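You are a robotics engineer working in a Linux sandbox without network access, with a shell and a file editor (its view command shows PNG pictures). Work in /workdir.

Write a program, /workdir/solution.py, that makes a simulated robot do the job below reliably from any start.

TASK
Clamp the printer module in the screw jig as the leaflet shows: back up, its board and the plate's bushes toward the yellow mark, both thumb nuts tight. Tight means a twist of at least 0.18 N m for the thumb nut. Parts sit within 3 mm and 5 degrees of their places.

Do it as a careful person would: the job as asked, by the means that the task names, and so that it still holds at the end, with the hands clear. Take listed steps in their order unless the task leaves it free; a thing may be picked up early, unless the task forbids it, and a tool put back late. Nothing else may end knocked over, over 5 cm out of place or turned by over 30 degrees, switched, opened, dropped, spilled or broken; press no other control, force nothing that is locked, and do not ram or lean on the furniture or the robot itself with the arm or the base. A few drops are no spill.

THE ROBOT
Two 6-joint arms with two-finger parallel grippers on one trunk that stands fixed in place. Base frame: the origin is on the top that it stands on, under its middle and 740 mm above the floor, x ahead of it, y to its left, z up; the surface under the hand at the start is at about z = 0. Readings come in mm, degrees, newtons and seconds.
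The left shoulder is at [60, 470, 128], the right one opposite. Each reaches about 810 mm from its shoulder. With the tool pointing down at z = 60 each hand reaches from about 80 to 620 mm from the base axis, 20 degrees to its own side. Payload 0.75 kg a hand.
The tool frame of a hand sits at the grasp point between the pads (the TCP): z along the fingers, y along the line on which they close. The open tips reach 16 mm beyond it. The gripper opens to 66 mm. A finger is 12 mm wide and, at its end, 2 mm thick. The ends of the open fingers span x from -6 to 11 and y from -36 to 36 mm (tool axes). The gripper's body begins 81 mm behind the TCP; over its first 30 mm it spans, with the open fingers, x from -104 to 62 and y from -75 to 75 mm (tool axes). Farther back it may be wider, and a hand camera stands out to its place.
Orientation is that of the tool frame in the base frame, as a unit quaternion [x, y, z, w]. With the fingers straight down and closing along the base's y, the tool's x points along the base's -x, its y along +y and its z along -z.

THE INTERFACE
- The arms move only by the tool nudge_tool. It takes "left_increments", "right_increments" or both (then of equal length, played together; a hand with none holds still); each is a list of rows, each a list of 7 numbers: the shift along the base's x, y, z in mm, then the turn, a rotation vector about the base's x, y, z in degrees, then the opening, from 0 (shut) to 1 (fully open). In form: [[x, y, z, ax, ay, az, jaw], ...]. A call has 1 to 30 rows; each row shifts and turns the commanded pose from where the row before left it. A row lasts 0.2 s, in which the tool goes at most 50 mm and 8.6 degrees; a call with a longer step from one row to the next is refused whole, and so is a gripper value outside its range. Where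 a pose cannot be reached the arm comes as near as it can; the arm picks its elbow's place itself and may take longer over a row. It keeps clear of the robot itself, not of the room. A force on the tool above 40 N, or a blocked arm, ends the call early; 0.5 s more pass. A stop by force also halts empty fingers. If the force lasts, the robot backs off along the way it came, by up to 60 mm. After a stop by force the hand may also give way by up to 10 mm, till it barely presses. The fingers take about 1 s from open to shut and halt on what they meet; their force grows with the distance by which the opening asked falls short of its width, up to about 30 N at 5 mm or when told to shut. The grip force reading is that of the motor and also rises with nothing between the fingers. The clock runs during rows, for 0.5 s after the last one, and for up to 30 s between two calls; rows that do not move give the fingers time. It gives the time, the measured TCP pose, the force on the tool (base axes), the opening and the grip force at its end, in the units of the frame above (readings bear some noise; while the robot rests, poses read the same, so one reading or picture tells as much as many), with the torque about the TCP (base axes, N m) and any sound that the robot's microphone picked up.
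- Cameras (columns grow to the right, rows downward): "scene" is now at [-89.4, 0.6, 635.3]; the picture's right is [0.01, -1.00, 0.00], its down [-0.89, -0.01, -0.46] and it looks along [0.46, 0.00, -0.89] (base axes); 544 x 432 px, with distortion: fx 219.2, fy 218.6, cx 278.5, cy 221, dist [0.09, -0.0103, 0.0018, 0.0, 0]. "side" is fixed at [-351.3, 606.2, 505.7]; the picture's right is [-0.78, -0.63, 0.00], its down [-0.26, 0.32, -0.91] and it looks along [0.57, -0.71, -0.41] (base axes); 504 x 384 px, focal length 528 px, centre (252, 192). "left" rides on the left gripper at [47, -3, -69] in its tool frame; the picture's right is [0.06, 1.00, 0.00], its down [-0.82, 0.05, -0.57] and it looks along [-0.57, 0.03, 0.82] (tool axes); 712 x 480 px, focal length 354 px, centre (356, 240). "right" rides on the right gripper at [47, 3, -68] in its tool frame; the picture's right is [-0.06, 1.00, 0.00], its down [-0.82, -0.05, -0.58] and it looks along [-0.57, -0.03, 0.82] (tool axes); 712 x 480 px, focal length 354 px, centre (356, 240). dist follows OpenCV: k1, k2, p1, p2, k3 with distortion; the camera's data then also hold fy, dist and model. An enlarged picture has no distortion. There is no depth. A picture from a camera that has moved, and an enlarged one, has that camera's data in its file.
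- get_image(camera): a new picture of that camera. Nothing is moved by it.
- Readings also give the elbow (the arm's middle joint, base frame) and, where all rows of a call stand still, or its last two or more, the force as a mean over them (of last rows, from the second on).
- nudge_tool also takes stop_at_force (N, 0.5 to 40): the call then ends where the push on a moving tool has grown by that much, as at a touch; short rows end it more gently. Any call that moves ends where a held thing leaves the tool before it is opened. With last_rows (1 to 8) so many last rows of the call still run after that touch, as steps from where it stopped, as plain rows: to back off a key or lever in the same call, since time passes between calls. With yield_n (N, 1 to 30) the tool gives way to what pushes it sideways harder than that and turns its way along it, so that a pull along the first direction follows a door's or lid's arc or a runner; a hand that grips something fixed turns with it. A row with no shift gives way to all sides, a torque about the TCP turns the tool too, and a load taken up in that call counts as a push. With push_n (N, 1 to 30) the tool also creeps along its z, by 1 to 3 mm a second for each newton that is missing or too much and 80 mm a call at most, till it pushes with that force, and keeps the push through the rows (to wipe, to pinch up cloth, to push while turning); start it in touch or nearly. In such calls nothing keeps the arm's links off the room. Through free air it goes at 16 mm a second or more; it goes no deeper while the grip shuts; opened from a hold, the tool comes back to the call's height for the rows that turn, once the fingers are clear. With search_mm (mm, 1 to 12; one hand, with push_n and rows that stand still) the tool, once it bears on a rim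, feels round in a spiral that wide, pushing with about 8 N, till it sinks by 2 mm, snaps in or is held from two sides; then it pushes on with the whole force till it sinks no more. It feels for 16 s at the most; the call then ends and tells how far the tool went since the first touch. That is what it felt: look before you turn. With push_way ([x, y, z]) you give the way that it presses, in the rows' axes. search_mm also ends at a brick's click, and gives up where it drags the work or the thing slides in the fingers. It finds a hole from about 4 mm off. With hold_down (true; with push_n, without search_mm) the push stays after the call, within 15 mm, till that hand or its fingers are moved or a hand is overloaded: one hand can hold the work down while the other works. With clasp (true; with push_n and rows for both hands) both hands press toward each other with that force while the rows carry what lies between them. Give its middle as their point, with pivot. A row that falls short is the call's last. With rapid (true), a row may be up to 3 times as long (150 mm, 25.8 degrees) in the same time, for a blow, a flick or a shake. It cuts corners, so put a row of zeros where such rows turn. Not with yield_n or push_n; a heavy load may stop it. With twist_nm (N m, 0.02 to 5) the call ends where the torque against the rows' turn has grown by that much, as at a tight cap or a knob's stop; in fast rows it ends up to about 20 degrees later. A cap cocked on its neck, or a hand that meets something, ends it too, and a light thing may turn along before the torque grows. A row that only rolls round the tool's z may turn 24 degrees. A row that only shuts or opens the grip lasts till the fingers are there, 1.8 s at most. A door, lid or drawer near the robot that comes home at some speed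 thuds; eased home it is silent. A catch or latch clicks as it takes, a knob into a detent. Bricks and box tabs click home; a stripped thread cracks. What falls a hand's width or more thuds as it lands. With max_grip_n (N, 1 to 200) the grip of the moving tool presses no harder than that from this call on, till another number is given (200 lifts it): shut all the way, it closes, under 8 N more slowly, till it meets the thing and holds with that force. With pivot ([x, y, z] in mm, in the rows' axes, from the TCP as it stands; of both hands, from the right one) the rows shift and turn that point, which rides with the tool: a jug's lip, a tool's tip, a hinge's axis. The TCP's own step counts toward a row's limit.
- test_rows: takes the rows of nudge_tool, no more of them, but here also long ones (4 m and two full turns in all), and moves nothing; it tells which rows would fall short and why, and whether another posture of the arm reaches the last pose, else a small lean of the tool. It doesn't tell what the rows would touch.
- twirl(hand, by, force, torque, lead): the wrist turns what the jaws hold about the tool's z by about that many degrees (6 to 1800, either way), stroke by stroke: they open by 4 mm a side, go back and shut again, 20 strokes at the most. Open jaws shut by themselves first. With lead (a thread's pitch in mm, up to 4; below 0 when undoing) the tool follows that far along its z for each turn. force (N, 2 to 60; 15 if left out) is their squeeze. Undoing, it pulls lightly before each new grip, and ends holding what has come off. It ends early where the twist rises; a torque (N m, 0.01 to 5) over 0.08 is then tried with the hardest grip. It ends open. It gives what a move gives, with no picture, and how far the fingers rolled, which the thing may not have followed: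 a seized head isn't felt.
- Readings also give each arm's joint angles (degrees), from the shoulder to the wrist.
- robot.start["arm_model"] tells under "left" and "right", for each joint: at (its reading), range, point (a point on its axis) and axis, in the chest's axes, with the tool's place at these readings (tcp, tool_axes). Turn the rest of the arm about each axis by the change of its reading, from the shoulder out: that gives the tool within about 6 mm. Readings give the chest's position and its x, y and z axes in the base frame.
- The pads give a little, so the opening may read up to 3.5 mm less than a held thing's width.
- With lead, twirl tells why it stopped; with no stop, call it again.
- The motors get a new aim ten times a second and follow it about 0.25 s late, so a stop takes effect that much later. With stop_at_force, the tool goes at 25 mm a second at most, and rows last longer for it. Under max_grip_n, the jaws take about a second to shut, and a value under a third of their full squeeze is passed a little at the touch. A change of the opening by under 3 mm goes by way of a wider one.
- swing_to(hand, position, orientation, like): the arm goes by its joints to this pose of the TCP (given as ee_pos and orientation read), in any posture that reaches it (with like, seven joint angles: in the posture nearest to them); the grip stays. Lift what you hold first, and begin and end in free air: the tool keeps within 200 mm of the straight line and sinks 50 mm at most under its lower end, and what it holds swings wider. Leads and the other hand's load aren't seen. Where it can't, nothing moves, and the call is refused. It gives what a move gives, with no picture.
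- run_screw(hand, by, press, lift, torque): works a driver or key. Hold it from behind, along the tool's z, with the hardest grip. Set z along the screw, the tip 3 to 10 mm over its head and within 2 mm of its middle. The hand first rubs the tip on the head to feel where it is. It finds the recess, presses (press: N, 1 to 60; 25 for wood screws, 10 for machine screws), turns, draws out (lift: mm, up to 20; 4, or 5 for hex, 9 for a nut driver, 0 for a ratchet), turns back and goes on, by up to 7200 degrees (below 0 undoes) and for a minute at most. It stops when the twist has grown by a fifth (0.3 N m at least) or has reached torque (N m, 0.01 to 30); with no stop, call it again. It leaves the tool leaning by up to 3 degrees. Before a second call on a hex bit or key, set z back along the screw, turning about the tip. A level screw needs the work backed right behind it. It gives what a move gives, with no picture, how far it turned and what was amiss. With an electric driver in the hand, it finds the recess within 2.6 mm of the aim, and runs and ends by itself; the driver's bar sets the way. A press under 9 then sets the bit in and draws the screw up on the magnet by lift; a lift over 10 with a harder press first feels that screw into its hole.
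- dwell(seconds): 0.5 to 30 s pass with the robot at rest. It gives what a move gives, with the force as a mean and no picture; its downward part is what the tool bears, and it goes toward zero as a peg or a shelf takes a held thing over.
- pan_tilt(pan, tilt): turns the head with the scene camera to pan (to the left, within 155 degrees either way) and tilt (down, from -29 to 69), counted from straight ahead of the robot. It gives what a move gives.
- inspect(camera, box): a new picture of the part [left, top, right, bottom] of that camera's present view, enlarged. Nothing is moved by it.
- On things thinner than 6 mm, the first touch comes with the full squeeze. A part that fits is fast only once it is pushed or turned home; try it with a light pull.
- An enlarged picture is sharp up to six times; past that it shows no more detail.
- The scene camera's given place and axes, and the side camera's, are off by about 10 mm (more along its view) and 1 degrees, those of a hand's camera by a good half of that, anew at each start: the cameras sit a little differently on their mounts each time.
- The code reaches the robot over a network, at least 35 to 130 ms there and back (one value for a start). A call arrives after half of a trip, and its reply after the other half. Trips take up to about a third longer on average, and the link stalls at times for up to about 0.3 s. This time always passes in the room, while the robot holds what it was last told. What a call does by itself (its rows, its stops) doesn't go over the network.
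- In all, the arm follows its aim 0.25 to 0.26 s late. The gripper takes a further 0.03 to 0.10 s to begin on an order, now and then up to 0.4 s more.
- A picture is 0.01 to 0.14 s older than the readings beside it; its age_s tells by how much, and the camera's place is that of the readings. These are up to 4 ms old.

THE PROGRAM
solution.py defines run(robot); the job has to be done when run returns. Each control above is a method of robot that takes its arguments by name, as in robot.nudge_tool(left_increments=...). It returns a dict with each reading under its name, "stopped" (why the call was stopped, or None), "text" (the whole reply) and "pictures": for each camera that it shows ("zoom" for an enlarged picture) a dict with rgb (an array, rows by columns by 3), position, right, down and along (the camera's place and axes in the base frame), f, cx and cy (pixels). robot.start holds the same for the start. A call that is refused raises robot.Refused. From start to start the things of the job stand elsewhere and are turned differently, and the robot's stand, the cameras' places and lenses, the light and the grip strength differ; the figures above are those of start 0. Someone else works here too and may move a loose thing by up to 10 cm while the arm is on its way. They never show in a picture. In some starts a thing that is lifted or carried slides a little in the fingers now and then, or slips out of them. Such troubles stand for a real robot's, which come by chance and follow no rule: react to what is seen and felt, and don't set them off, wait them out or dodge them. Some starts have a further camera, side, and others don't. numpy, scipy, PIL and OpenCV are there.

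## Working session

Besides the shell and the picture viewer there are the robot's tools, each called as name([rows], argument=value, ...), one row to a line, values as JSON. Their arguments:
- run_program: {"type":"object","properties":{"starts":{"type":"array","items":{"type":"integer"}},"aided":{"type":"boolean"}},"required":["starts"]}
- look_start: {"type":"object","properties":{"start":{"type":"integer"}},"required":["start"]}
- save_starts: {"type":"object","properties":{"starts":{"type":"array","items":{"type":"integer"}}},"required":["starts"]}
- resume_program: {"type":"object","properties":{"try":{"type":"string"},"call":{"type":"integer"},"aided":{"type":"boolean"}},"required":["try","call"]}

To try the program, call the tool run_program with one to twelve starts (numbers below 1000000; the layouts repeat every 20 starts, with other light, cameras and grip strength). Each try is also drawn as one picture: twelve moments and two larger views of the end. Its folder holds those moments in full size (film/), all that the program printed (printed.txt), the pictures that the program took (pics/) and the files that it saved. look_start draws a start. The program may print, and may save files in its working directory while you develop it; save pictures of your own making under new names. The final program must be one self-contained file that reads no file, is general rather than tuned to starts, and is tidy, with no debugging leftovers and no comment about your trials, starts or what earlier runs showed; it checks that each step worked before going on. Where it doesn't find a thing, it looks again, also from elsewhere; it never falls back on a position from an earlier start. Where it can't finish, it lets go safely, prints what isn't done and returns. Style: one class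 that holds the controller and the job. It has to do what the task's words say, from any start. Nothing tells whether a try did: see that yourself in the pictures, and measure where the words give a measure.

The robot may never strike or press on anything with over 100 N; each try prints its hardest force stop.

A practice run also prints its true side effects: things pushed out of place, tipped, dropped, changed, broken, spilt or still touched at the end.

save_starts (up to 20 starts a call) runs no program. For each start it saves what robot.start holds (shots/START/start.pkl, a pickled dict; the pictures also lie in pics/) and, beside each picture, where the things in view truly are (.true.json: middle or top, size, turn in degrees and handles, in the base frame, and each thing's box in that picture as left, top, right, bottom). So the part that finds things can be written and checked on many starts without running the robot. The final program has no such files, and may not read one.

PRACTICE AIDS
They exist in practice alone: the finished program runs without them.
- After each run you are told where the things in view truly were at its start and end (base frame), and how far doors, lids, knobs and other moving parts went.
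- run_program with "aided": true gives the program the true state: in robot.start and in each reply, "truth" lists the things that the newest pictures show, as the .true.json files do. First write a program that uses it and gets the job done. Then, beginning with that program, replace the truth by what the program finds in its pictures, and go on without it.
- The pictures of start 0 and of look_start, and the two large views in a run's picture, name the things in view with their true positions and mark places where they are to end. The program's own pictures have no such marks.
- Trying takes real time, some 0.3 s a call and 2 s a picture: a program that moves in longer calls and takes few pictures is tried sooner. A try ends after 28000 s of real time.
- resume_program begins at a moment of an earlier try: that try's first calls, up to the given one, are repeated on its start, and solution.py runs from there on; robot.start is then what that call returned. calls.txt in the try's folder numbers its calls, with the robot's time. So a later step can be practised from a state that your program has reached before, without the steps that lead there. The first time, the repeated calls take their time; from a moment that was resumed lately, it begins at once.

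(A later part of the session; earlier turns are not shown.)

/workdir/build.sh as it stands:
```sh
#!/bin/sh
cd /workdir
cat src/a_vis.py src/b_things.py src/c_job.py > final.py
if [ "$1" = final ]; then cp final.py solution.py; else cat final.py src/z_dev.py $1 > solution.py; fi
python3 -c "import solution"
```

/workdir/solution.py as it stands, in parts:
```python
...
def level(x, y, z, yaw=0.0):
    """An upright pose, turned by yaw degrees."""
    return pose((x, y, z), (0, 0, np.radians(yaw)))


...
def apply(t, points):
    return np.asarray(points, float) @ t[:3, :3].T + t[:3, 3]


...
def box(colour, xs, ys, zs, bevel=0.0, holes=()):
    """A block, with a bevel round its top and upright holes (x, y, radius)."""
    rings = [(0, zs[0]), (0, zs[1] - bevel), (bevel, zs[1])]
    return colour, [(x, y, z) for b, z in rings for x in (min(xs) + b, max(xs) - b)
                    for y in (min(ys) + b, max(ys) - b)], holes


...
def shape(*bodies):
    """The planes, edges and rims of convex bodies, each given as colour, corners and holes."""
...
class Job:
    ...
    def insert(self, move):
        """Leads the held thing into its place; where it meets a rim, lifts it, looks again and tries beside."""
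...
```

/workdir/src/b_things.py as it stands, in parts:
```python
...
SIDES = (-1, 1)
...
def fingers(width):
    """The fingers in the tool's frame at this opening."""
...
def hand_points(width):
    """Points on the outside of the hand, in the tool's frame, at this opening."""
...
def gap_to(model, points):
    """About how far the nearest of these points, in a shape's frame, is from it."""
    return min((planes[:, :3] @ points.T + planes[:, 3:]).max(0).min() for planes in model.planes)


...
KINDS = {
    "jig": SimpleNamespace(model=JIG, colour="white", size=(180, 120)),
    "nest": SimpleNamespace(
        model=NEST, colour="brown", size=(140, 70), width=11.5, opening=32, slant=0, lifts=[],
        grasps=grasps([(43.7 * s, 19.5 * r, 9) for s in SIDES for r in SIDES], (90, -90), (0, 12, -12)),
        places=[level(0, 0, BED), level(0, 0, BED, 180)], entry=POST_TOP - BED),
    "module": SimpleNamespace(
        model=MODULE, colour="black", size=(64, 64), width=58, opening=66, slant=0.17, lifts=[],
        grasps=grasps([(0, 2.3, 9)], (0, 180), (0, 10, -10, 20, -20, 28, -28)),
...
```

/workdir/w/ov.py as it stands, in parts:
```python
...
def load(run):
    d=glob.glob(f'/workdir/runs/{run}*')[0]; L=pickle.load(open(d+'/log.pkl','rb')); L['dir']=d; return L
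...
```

View /workdir/w/m.png

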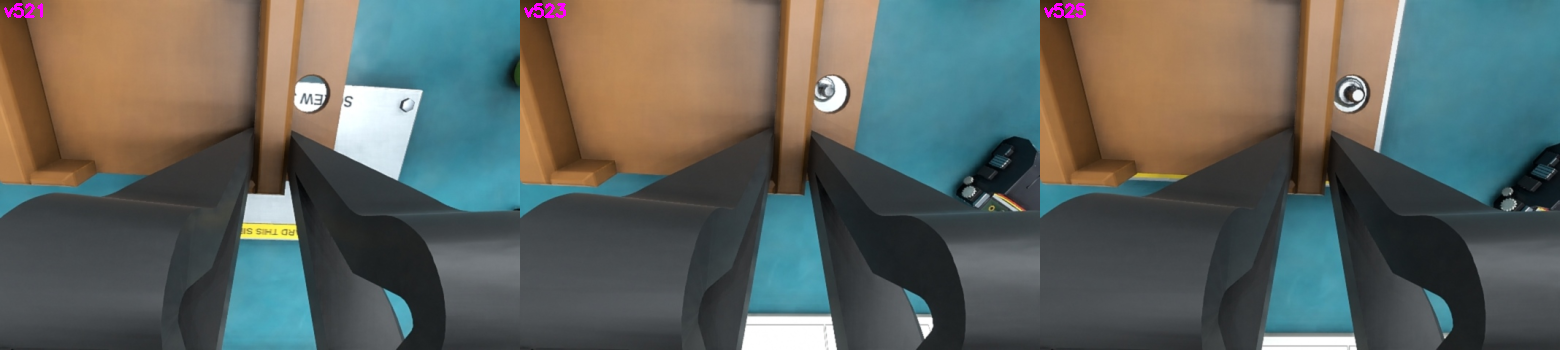

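```bash
cd /workdir && python3 - <<'E'
import sys,pickle; sys.path.insert(0,'.')
import solution as S, numpy as np
np.set_printoptions(precision=2,suppress=True,linewidth=220)
L=pickle.load(open('runs/016_start6/log.pkl','rb'))
for c in L['log']:
    if c.get('hand')=='left' and (c['n']%25==0 or 505<c['n']<527): print(c['n'],'q',np.degrees(c['q']).round(0),'lag',np.degrees(c['aim']-c['q']),'hab',np.degrees(c['habit'][0,1:5]),np.degrees(c['habit'][1,1:5]))
    if c['name']=='swing_to': print(c['n'],'swing',c['k']['hand'])
print()
import glob
for d in sorted(glob.glob('runs/016_*')):
    L=pickle.load(open(d+'/log.pkl','rb'))
    for h in S.HANDS:
        H=[np.degrees(c['habit']) for c in L['log'] if c.get('hand')==h]
        if H: print(d[9:],h,len(H),np.abs(H).max(0).ravel())
E
```

```text
1 swing left
3 swing right
50 q [ 71.  14. 108.  14.  64.  64.] lag [-0.18 -0.11  0.26  0.47 -0.18 -0.39] hab [-0.01  0.14  0.03  0.02] [ 0.    0.12 -0.08 -0.01]
75 q [ 71.  16. 110.  15.  60.  65.] lag [ 0.07  0.23  0.56  0.13 -0.79 -0.71] hab [-0.06  0.23  0.09  0.03] [ 0.01  0.04  0.03 -0.1 ]
100 q [ 72.  14. 109.  14.  63.  66.] lag [-0.25 -2.09 -0.63 -0.06  0.31 -0.11] hab [ 0.08  0.21  0.08 -0.13] [ 0.2   0.02 -0.05 -0.07]
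125 q [ 72.  12. 107.  13.  68.  66.] lag [-0.14 -2.11 -0.68  0.03  0.22 -0.02] hab [ 0.05  0.11  0.1  -0.21] [0.01 0.19 0.03 0.03]
150 q [  73.   31.   75.  -10.   73. -101.] lag [ 0.03 -1.44 -0.28 -0.23 -0.04  0.15] hab [-0.07 -0.02 -0.11 -0.31] [-0.1   0.18 -0.06  0.03]
175 q [  73.   31.   75.  -10.   73. -101.] lag [-0.08  0.8   0.08  0.11 -0.6  -0.07] hab [-0.22  0.09 -0.11 -0.26] [-0.1   0.09 -0.06 -0.04]
200 q [  71.   32.   73.   -6.   75. -105.] lag [ 0.07 -0.2   0.56 -0.2  -1.14  0.37] hab [-0.63  0.14 -0.11 -0.53] [-0.1   0.37 -0.09 -0.17]
225 q [  71.   33.   72.   -6.   76. -106.] lag [ 0.14 -1.7  -0.01 -0.33 -0.45  0.83] hab [-0.56  0.14 -0.12 -0.49] [-0.1   0.38 -0.09 -0.17]
250 q [  71.   33.   70.   -4.   79. -107.] lag [ 0.07 -0.5   0.9   0.   -1.17  0.23] hab [-0.79  0.14 -0.11 -0.42] [-0.1   0.79 -0.07 -0.3 ]
275 q [  70.   32.   71.   -4.   77. -106.] lag [ 0.07  0.49  0.1  -0.13 -0.28  0.34] hab [-0.83  0.28 -0.12 -0.32] [-0.1   0.65 -0.07 -0.44]
300 q [  70.   34.   69.   -3.   79. -108.] lag [ 0.09 -0.62  0.73  0.   -0.64  0.61] hab [-0.72  0.28 -0.09 -0.26] [-0.11  0.95 -0.07 -0.49]
325 q [  70.   34.   68.   -3.   78. -108.] lag [ 0.11  0.58  0.66 -0.08 -0.59  0.54] hab [-0.7   0.42 -0.07 -0.22] [-0.11  0.81 -0.08 -0.63]
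350 q [ 73.   8. 103.   8.  74.  68.] lag [ 0.61 -2.33  0.35 -0.02 -0.57  0.87] hab [-0.55  0.85 -0.04 -0.5 ] [-0.21  0.83 -0.03 -0.73]
375 q [ 63.  -1. 125.  13.  65.  55.] lag [ 0.63 -2.23  0.29  0.07 -0.39  0.98] hab [-0.52  1.28  0.18 -0.71] [-0.48  1.18  0.25 -0.75]
400 q [59. 44. 53. 13. 91. 61.] lag [ 0.67 -3.39  2.7   0.19 -1.55  0.41] hab [-1.33  1.5   0.27 -1.4 ] [-0.75  2.27  0.16 -0.98]
425 q [59. 46. 48. 12. 96. 63.] lag [ 0.33 -1.68  2.35  0.3  -1.47  0.3 ] hab [-1.62  1.5   0.35 -1.61] [-0.75  2.68  0.18 -0.98]
450 q [61. 43. 54.  8. 90. 63.] lag [ 0.33 -0.91  2.68  0.34 -2.07  0.39] hab [-1.74  1.5   0.36 -1.76] [-0.75  2.93  0.18 -0.98]
475 q [65. 39. 59. -1. 86. 69.] lag [ 0.4  -3.72  1.98  0.12 -1.19  0.34] hab [-1.66  1.64  0.39 -1.62] [-0.81  2.8   0.16 -1.12]
500 q [ 65.  -5. 125.  13.  69.  58.] lag [ 0.03 -0.86  1.64  0.25 -1.12  0.07] hab [-1.12  1.46  0.25 -1.08] [-0.63  2.38  0.23 -0.77]
506 q [ 63.   1. 128.  14.  60.  54.] lag [ 0.53 -0.45  1.34  0.39 -1.08  0.69] hab [-1.1   1.62  0.28 -0.95] [-0.57  2.11  0.23 -0.8 ]
507 q [ 63.   1. 127.  14.  61.  54.] lag [ 0.47 -0.49  0.43  0.39 -0.85  0.39] hab [-1.1   1.62  0.28 -0.9 ] [-0.47  1.97  0.23 -0.8 ]
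508 q [ 63.   1. 127.  14.  60.  54.] lag [ 0.15 -0.69  0.64  0.19 -0.92  0.25] hab [-1.1   1.48  0.28 -0.9 ] [-0.45  1.97  0.23 -0.82]
509 q [ 64.   3. 130.  14.  55.  53.] lag [ 0.4  -0.06  1.05  0.53 -0.88  0.16] hab [-1.1   1.48  0.28 -0.84] [-0.46  1.97  0.23 -0.82]
510 q [ 64.   4. 129.  14.  56.  54.] lag [ 0.11 -0.58  0.74  0.52 -1.02  0.14] hab [-1.1   1.48  0.28 -0.84] [-0.46  1.97  0.23 -0.82]
511 q [ 64.   4. 129.  14.  56.  54.] lag [ 0.3  -1.63  1.17  0.2  -0.69  0.13] hab [-1.1   1.48  0.28 -0.84] [-0.46  1.97  0.23 -0.82]
512 q [ 64.   4. 129.  14.  56.  54.] lag [ 0.2  -1.69  1.23  0.26 -0.76 -0.01] hab [-1.1   1.48  0.28 -0.84] [-0.46  1.97  0.23 -0.82]
513 q [ 64.   0. 127.  14.  61.  56.] lag [ 0.28 -2.57  0.55  0.   -0.64  0.34] hab [-1.1   1.48  0.28 -0.84] [-0.46  1.97  0.23 -0.82]
515 q [ 64.  -2. 126.  13.  65.  57.] lag [ 0.18 -2.63  0.71  0.3  -0.79  0.33] hab [-1.    1.45  0.24 -0.84] [-0.46  1.97  0.23 -0.85]
516 q [ 64.  -6. 121.  12.  73.  59.] lag [ 0.23 -2.81  1.    0.22 -0.85  0.1 ] hab [-0.96  1.5   0.31 -0.84] [-0.46  1.97  0.23 -0.92]
517 q [67. 34. 63. 13. 90. 69.] lag [ 0.19 -1.56  1.42  0.59 -1.08  0.41] hab [-1.01  1.63  0.34 -0.84] [-0.46  1.97  0.23 -0.99]
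519 q [ 67.  59.  20.  14. 110.  74.] lag [ 0.   -5.45  9.37  0.05 -5.09 -1.03] hab [-1.01  1.77  0.34 -0.84] [-0.6   1.97  0.3  -1.13]
520 q [ 67.  56.  23.  14. 108.  73.] lag [-0.01 -6.3   6.59  0.12 -3.66 -0.88] hab [-1.01  1.91  0.34 -0.84] [-0.74  1.97  0.17 -1.27]
522 q [59. 44. 47. 13. 98. 63.] lag [ 0.07 -4.66  3.32  0.21 -1.83  0.1 ] hab [-1.15  1.91  0.32 -0.98] [-0.74  2.11  0.17 -1.27]
524 q [59. 44. 51. 13. 95. 62.] lag [ 0.09 -4.42  3.63  0.42 -2.46  0.02] hab [-1.29  1.91  0.35 -1.12] [-0.74  2.25  0.17 -1.27]
526 q [59. 44. 49. 12. 95. 62.] lag [ 0.16 -2.4   2.87  0.47 -1.89  0.23] hab [-1.37  1.91  0.35 -1.26] [-0.74  2.38  0.18 -1.27]
542 swing left
550 q [ 63.   3. 129.  15.  58.  54.] lag [-0.06 -0.03  0.19  0.01 -0.24  0.06] hab [-1.24  1.36  0.27 -0.98] [-0.15  2.11  0.14 -0.72]
575 q [ 63.  -1. 130.  14.  59.  55.] lag [-0.06  0.12  0.18 -0.   -0.15 -0.28] hab [-0.94  0.47  0.13 -0.57] [ 0.03  1.83  0.08 -0.23]
600 q [59. 42. 57. 13. 89. 62.] lag [-0.02 -1.55  0.16  0.13 -0.27 -0.05] hab [-0.36  0.36  0.17 -0.19] [-0.15  1.46  0.05 -0.34]
625 q [ 40.  15. 107.  13.  58. -82.] lag [ 0.11  0.23 -0.12  0.03 -0.45 -0.18] hab [-0.16  0.15  0.23 -0.1 ] [ 0.12  1.05  0.05 -0.31]
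650 q [ 63.  41.  63.  15.  72. -28.] lag [-0.05 -1.58 -0.15  0.13 -0.42 -0.52] hab [-0.12  0.11  0.21 -0.19] [-0.12  0.64 -0.02 -0.24]
786 swing right
800 q [ 69.  14. 114.   2.  53.   1.] lag [ 0.15 -0.85 -0.21 -0.18 -0.15  0.27] hab [ 0.15 -0.17  0.07  0.06] [ 0.29  0.41 -0.04 -0.21]
825 q [ 64.  31.  73.   2.  77. 102.] lag [ 0.09  0.77 -0.87 -0.02  0.58  0.25] hab [ 0.4  -0.49  0.08  0.34] [ 0.35  0.14 -0.05  0.08]
850 q [  65.   31.   74.    1.   75. -149.] lag [-0.11 -0.98 -0.77  0.2   0.46 -0.66] hab [ 0.38 -0.59  0.04  0.41] [ 0.35  0.   -0.05  0.13]
875 q [ 65.  31.  75.   1.  74. 149.] lag [ 0.03 -0.83 -1.23 -0.25  0.85  0.93] hab [ 0.38 -0.66  0.04  0.41] [ 0.35  0.   -0.03  0.24]
887 swing left

start11 left 209 [0.15 0.3  0.53 0.09 0.4  0.26 0.21 0.39 0.53 0.13 0.42 0.24]
start11 right 101 [0.1  0.17 0.22 0.1  0.43 0.42 0.08 0.25 0.61 0.14 0.27 0.09]
start12 left 231 [0.24 0.72 1.11 0.19 0.3  0.28 0.35 0.83 0.84 0.18 0.45 0.36]
start12 right 178 [0.52 0.19 0.23 0.21 0.34 0.78 0.07 0.2  0.33 0.09 0.22 0.15]
start13 left 147 [0.18 0.22 0.45 0.14 0.27 0.19 0.09 0.28 0.55 0.18 0.3  0.18]
start13 right 109 [0.1  0.34 0.33 0.1  0.21 0.28 0.11 0.16 0.32 0.05 0.33 0.2 ]
start14 left 74 [0.15 0.3  0.39 0.22 0.32 0.18 0.13 0.43 0.3  0.24 0.4  0.28]
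start14 right 243 [0.1  0.19 0.49 0.21 0.48 0.18 0.17 0.23 0.67 0.13 0.64 0.34]
start15 left 99 [0.09 0.13 0.23 0.12 0.22 0.2  0.14 0.38 0.17 0.12 0.33 0.38]
start15 right 220 [0.11 0.26 0.29 0.13 0.19 0.2  0.15 0.37 0.28 0.11 0.48 0.15]
start16 left 35 [0.08 0.09 0.16 0.08 0.16 0.05 0.07 0.13 0.1  0.01 0.3  0.12]
start16 right 268 [0.14 0.26 0.44 0.28 0.36 0.31 0.19 0.23 0.3  0.1  0.32 0.26]
start17 left 142 [0.11 0.31 0.44 0.06 0.37 0.2  0.15 0.39 0.49 0.16 0.26 0.34]
start17 right 121 [0.14 0.16 0.33 0.19 0.23 0.14 0.09 0.26 0.11 0.07 0.19 0.12]
start18 left 207 [0.17 0.3  0.29 0.2  0.36 0.39 0.27 0.34 0.31 0.13 0.39 0.24]
start18 right 126 [0.12 0.36 0.47 0.15 0.2  0.27 0.24 0.61 0.38 0.18 0.28 0.07]
start19 left 194 [0.11 0.22 0.44 0.17 0.26 0.42 0.12 0.25 0.24 0.36 0.19 0.24]
start19 right 3 [0.14 0.   0.   0.   0.01 0.09 0.   0.01 0.06 0.   0.   0.  ]
start6 left 604 [0.35 1.74 1.91 0.39 1.76 0.62 0.61 0.81 2.93 0.3  1.27 0.89]
start6 right 103 [0.34 0.18 0.45 0.05 0.2  0.35 0.29 0.35 0.27 0.08 0.26 0.13]
start8 left 36 [0.02 0.24 0.27 0.08 0.16 0.11 0.04 0.3  0.16 0.09 0.18 0.1 ]
start8 right 231 [0.13 0.26 0.29 0.24 0.26 0.29 0.08 0.35 0.37 0.15 0.31 0.18]
start9 left 150 [0.12 0.15 0.38 0.07 0.36 0.18 0.26 0.41 0.34 0.14 0.34 0.18]
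start9 right 100 [0.27 0.23 0.24 0.03 0.09 0.18 0.06 0.32 0.27 0.15 0.32 0.11]
```

```bash
cd /workdir && for d in runs/016_start*; do echo -n "${d#runs/016_}: "; grep -B1 review $d/notes.txt | grep see | awk '{printf "%s %s n%s | ", $3, $(NF-12), ""}' ; grep -B1 review $d/notes.txt | grep -o "sup [0-9.]* n [0-9]*" | tr '\n' '|'; echo; done | cut -c1-20,60-250; grep -h "twist" runs/016_start1[1-4]/notes.txt | grep -v STOPPED | cut -c1-80; grep -h placed runs/016_*/notes.txt | awk '{$1="";print}' | sort | awk 'NR%3==0'
```

```text
start11: nest sup n n | nut sup n | sup 0.97 n 120|sup 0.0 n 0|sup 0.87 n 204|sup 0.93 n 51|sup 0.9 n 49|
start12: nest s n | | nut sup n | sup 0.92 n 117|sup 0.0 n 0|sup 0.9 n 162|sup 0.88 n 48|sup 0.94 n 53|
start13: nest sup n | nut 0.95 n | sup 0.94 n 117|sup 0.0 n 0|sup 0.88 n 208|sup 0.92 n 52|sup 0.95 n 54|
start14: nest sup n nut s n | sup 0.95 n 133|sup 0.0 n 0|sup 0.86 n 203|sup 0.98 n 54|sup 0.96 n 50|
start15: nest s n | t sup n | sup 0.93 n 119|sup 0.0 n 0|sup 0.89 n 210|sup 0.93 n 51|sup 0.97 n 55|
start16: nest s n | nut sup n | sup 0.93 n 117|sup 0.0 n 0|sup 0.89 n 194|sup 0.93 n 52|sup 0.87 n 47|
start17: nest sup n | nut sup n | sup 0.98 n 125|sup 0.0 n 0|sup 0.89 n 202|sup 0.92 n 50|sup 0.95 n 52|
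start18: nest sup n | nut sup n | sup 0.94 n 124|sup 0.0 n 0|sup 0.86 n 200|sup 0.92 n 53|sup 0.92 n 52|
start19: 
start6: nest sup n |n | nut sup n | sup 0.94 n 123|sup 0.0 n 0|sup 0.88 n 204|sup 0.97 n 56|sup 0.92 n 52|
start8: nest sup n | nut s n | sup 0.93 n 122|sup 0.0 n 0|sup 0.87 n 201|sup 0.95 n 55|sup 0.9 n 51|
start9: nest sup n |ut sup n | sup 0.94 n 121|sup 0.0 n 0|sup 0.88 n 207|sup 0.89 n 50|sup 0.88 n 47|
[334|532]   twist -0.37 -0.98
[420|690]   twist -0.47 -0.68
[450|747]   twist -0.36 -1.08
[549|924]   twist -0.34 -0.51
[231|374]   twist -0.48 -0.77
[322|540]   twist -0.4 -1.24
[351|611]   twist -0.27 -1.18
[437|767]   twist -0.31 -1.46
 placed module [ 0.14 0.18 0.29 0.02 -0.05 -0.09]
 placed module [ 0.55 -0.47 1.12 -0.47 0.31 0.06]
 placed module [ 2.55 0.02 0.19 0.15 -0.15 0.03]
 placed module [-0.47 -1.24 0.4 -0.12 -0.16 0.12]
 placed nest [ 0.03 -0.11 0.32 0.15 0.09 0.23]
 placed nest [ 0.23 -0.68 0.3 0.3 -0.23 0.11]
 placed nest [-0.11 -0.18 -0.25 -0.57 0.71 -0.04]
 placed nest [-0.26 -0.32 0.04 0.07 -0.89 -0.23]
 placed plate [-0.24 -0.33 -0.42 -0.11 -0.01 -0.09]
 placed plate [-0.34 0.52 -0.18 -0.72 0.26 0. ]
 placed plate [-0.67 0.54 -0.25 -0.12 0.06 -0.04]
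 placed plate [-1.23 0.21 0.58 0.41 0.44 0.05]
```

```bash
cd /workdir && python3 - <<'E'
import sys,pickle,glob; sys.path.insert(0,'.')
import solution as S, numpy as np
from scipy.spatial.transform import Rotation as R
np.set_printoptions(precision=2,suppress=True,linewidth=220)
for d in sorted(glob.glob('runs/016_*'))[:5]:
    L=pickle.load(open(d+'/log.pkl','rb')); o=[]
    for c in L['log']:
        if 'hand' not in c: continue
        h=c['hand']; rows=np.array(c['k'][h+'_increments']); r=c['r']
        if np.abs(rows[:,:3]).max()==0 and np.abs(rows[:,5]).sum()>1:
            z=R.from_quat(r[h+'_orientation']).as_matrix()[:,2]
            o.append('%s%+.0f/%+.0f:%.2f(%.1f)%s'%('|' if rows[0,6]>0 else '',-rows[:,5].sum(),np.degrees(c['q'][5]-c['q0'][5]),z@r[h+'_torque'],np.degrees(c['aim'][5]-c['q'][5]),'S' if r['stopped'] else ''))
    print(d[9:],' '.join(o))
print(r['stopped'], [c['r']['stopped'] for c in L['log'] if c['r']['stopped']])
E
tail -25 runs/016_start11/printed.txt | cut -c1-400
```

```text
start11 +253/+252:-0.01(0.4) |-300/-299:0.00(-1.0) +299/+299:-0.09(0.4) |-299/-299:-0.01(-0.5) +300/+299:-0.08(0.4) |-299/-299:-0.04(-0.9) +301/+300:-0.06(0.2) |-300/-299:-0.04(-0.8) +299/+299:-0.04(0.5) |-299/-299:-0.00(-0.8) +299/+299:-0.04(0.4) |-299/-299:0.03(-0.3) +300/+299:-0.03(0.3) |-300/-299:-0.00(-1.1) +299/+146:0.21(0.0)S +5/+2:-0.37(3.0) +251/-251:-0.09(-0.6) |-299/+299:0.00(0.6) +299/-299:-0.02(-0.5) |-299/+299:0.02(0.9) +299/-299:-0.05(-0.6) |-299/+299:-0.01(0.8) +300/-300:-0.03(-0.7) |-299/+299:-0.02(0.7) +299/-299:-0.02(-0.7) |-299/+299:-0.00(0.4) +300/-300:-0.02(-0.4) |-300/+299:-0.03(0.8) +299/-299:-0.02(-0.6) |-299/+299:0.03(1.0) +299/-125:0.09(0.0)S +5/-2:-0.47(-2.5)
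start12 +246/+246:-0.01(0.3) +243/+243:-0.03(0.4) +242/+242:-0.07(0.3) +242/+242:0.02(0.1) |-299/-298:-0.04(-1.5) +302/+301:-0.11(0.1) |-299/-299:-0.02(-1.3) +299/+299:-0.09(0.3) |-299/-299:0.02(-1.3) +299/+299:-0.04(0.2) |-299/-298:0.02(-1.7) +298/+298:0.01(-0.0) |-299/-299:-0.04(-1.7) +298/+297:-0.02(0.4) |-299/-298:-0.01(-1.5) +299/+298:0.02(0.4) |-299/-298:-0.04(-1.5) +299/+140:0.16(0.0)S +5/+3:-0.36(2.4) +249/-248:-0.09(-0.6) |-299/+299:-0.01(0.7) +299/-299:-0.03(-0.6) |-299/+299:-0.01(1.0) +299/-299:-0.02(-0.2) |-299/+299:-0.00(1.0) +299/-298:-0.06(-0.4) |-299/+299:0.01(1.0) +299/-299:-0.03(-0.3) |-299/+298:0.02(1.2) +299/-299:-0.05(-0.7) |-298/+298:0.01(1.2) +299/-299:-0.02(-1.0) |-298/+298:-0.03(0.7) +300/-144:0.14(0.0)S +5/-3:-0.34(-2.2)
start13 +248/-248:-0.01(-0.7) |-299/+299:0.01(0.8) +300/-299:-0.05(-0.9) |-299/+299:0.01(0.7) +299/-298:-0.07(-0.9) |-299/+299:0.02(0.8) +299/-298:0.01(-0.6) |-299/+299:0.02(0.5) +299/-299:-0.09(-0.3) |-300/+299:0.03(1.1) +299/-298:-0.06(-0.6) |-299/+299:0.01(1.1) +299/-298:-0.02(-0.4) |-299/+299:0.04(1.2) +299/-140:0.13(0.0)S +5/-2:-0.48(-3.1) +251/+251:-0.06(0.7) |-299/-298:-0.06(-0.8) +299/+299:-0.04(0.4) |-299/-299:-0.05(-0.8) +299/+298:-0.08(0.3) |-299/-299:-0.03(-1.1) +299/+298:-0.05(0.4) |-299/-298:-0.06(-1.5) +299/+298:-0.03(0.2) |-299/-299:-0.03(-0.9) +299/+298:-0.05(0.4) |-299/-298:-0.02(-1.2) +300/+299:-0.07(0.5) |-299/-298:0.02(-1.2) +298/+130:0.22(0.0)S +5/+2:-0.40(2.7)
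start14 +249/+249:-0.05(0.6) |-299/-299:0.01(-0.7) +297/+297:-0.05(0.8) |-299/-299:0.02(-0.2) +299/+299:0.01(0.5) |-299/-299:0.00(-0.7) +299/+299:-0.05(0.5) |-299/-299:-0.02(-0.4) +299/+299:-0.07(0.7) |-299/-299:0.02(-0.8) +299/+298:-0.02(0.8) |-299/-299:0.01(-0.2) +299/+299:0.01(0.9) |-299/-298:0.01(-0.5) +299/+157:0.17(0.0)S +5/+3:-0.27(1.8) +248/+248:-0.04(0.7) |-299/-298:0.03(-1.0) +299/+298:-0.05(0.9) |-299/-299:0.02(-0.1) +300/+299:-0.05(0.7) |-299/-298:0.02(-1.0) +299/+298:-0.04(1.1) |-299/-298:0.04(-0.7) +299/+299:-0.04(0.6) |-299/-299:-0.03(-0.6) +299/+299:0.02(0.4) |-300/-299:-0.02(-0.5) +299/+298:-0.07(1.1) |-299/-298:-0.03(-0.6) +299/+131:0.10(0.0)S +5/+3:-0.31(1.5)
start15 +248/+247:0.01(0.8) |-299/-298:0.00(-0.7) +299/+299:-0.08(0.8) |-299/-299:0.02(-0.5) +299/+299:-0.04(0.9) |-299/-299:-0.03(-0.4) +300/+300:-0.05(0.6) |-299/-298:-0.05(-1.1) +299/+299:-0.01(0.6) |-299/-299:0.01(-0.4) +299/+299:0.03(0.5) |-299/-299:-0.00(-1.0) +299/+298:-0.05(0.9) |-299/-298:-0.05(-0.9) +299/+132:0.26(0.0)S +5/+2:-0.38(3.1) +248/+248:-0.06(0.7) |-299/-299:0.00(-0.7) +300/+299:-0.05(0.8) |-299/-299:0.05(-0.8) +299/+299:-0.02(0.6) |-299/-299:-0.01(-0.8) +299/+299:-0.07(0.6) |-299/-299:-0.04(-0.8) +300/+299:-0.04(0.9) |-299/-299:-0.01(-0.5) +299/+299:-0.06(0.6) |-299/-299:0.04(-0.5) +299/+299:-0.03(0.5) |-299/-299:-0.02(-0.7) +299/+138:0.20(0.0)S +5/+2:-0.42(2.9)
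None ['stopped in row 4 (right hand): the force on the tool passed its limit at 40 N (the readings are from after the stop); the commanded pose is now the measured one', 'stopped in row 12 (right hand): the torque grew by the amount asked; the commanded pose is now the measured one', 'stopped in row 13 (right hand): the torque grew by the amount asked; the commanded pose is now the measured one']
tight {'nut 1', 'nut 2'} done ['nest', 'module', 'plate', 'nut 1', 'nut 2'] troubles ['the fingers do not get round the nest', 'the fingers do not get round the nest', 'the left arm was stopped']
```

```bash
cd /workdir && cp -r src src_016 && python3 - <<'E'
import re
p='src/b_things.py'; s=open(p).read()
s=s.replace('''width=11.5, opening=32, slant=0, lifts=[],
        grasps=grasps([(43.7 * s, 19.5 * r, 9) for s in SIDES for r in SIDES], (90, -90), (0, 12, -12)),
''','''width=11.5, opening=32, slant=0,
        lifts=grasps([(43.7 * s, 0, 9) for s in SIDES], (90, -90), (0, 15, -15, 28, -28)),
        grasps=[grasp for s in SIDES for r in SIDES for lean in (0, 6, 12)
                for grasp in grasps([(43.7 * s, (18.5 - lean / 3) * r, 10)], [90 * r], [lean])],
''')
open(p,'w').write(s)
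E
./build.sh && python3 - <<'E'
import solution as S, numpy as np
np.set_printoptions(precision=2,suppress=True,linewidth=220)
side=S.shape(*[S.box("brown",(24*s,39.5*s),(31.2*r,34.85*r),(4.5,20.3)) for s in S.SIDES for r in S.SIDES])
for g,c in S.KINDS['nest'].grasps[:6]:
    f=S.fingers(32); C=f.corners[:8]; P=np.array([C[i]+(C[j]-C[i])*t for i in range(8) for j in range(8) for t in np.linspace(0,1,30)]); P=np.r_[P,P*(1,-1,1)]
    print(g[:3,3],g[:3,0],c,'side',S.gap_to(side,S.apply(g,P)).round(1),'post',[S.gap_to(S.JIG,S.apply(S.level(0,0,12)@g,S.hand_points(w))).round(1) for w in (17.5,32)])
E
```

```text
[-43.7 -21.9  26. ] [-0.  1. -0.] 0.0 side 3.2 post [np.float64(2.3), np.float64(2.9)]
[-43.7  -21.55  25.56] [-0.    0.99  0.1 ] 0.6 side 3.2 post [np.float64(3.3), np.float64(3.8)]
[-43.7  -21.15  24.94] [-0.    0.98  0.21] 1.2 side 3.0 post [np.float64(3.7), np.float64(3.7)]
[-43.7  21.9  26. ] [-0. -1. -0.] 0.0 side 3.2 post [np.float64(2.3), np.float64(2.9)]
[-43.7   21.55  25.56] [-0.   -0.99  0.1 ] 0.6 side 3.2 post [np.float64(3.3), np.float64(3.8)]
[-43.7   21.15  24.94] [-0.   -0.98  0.21] 1.2 side 3.0 post [np.float64(3.7), np.float64(3.7)]
```

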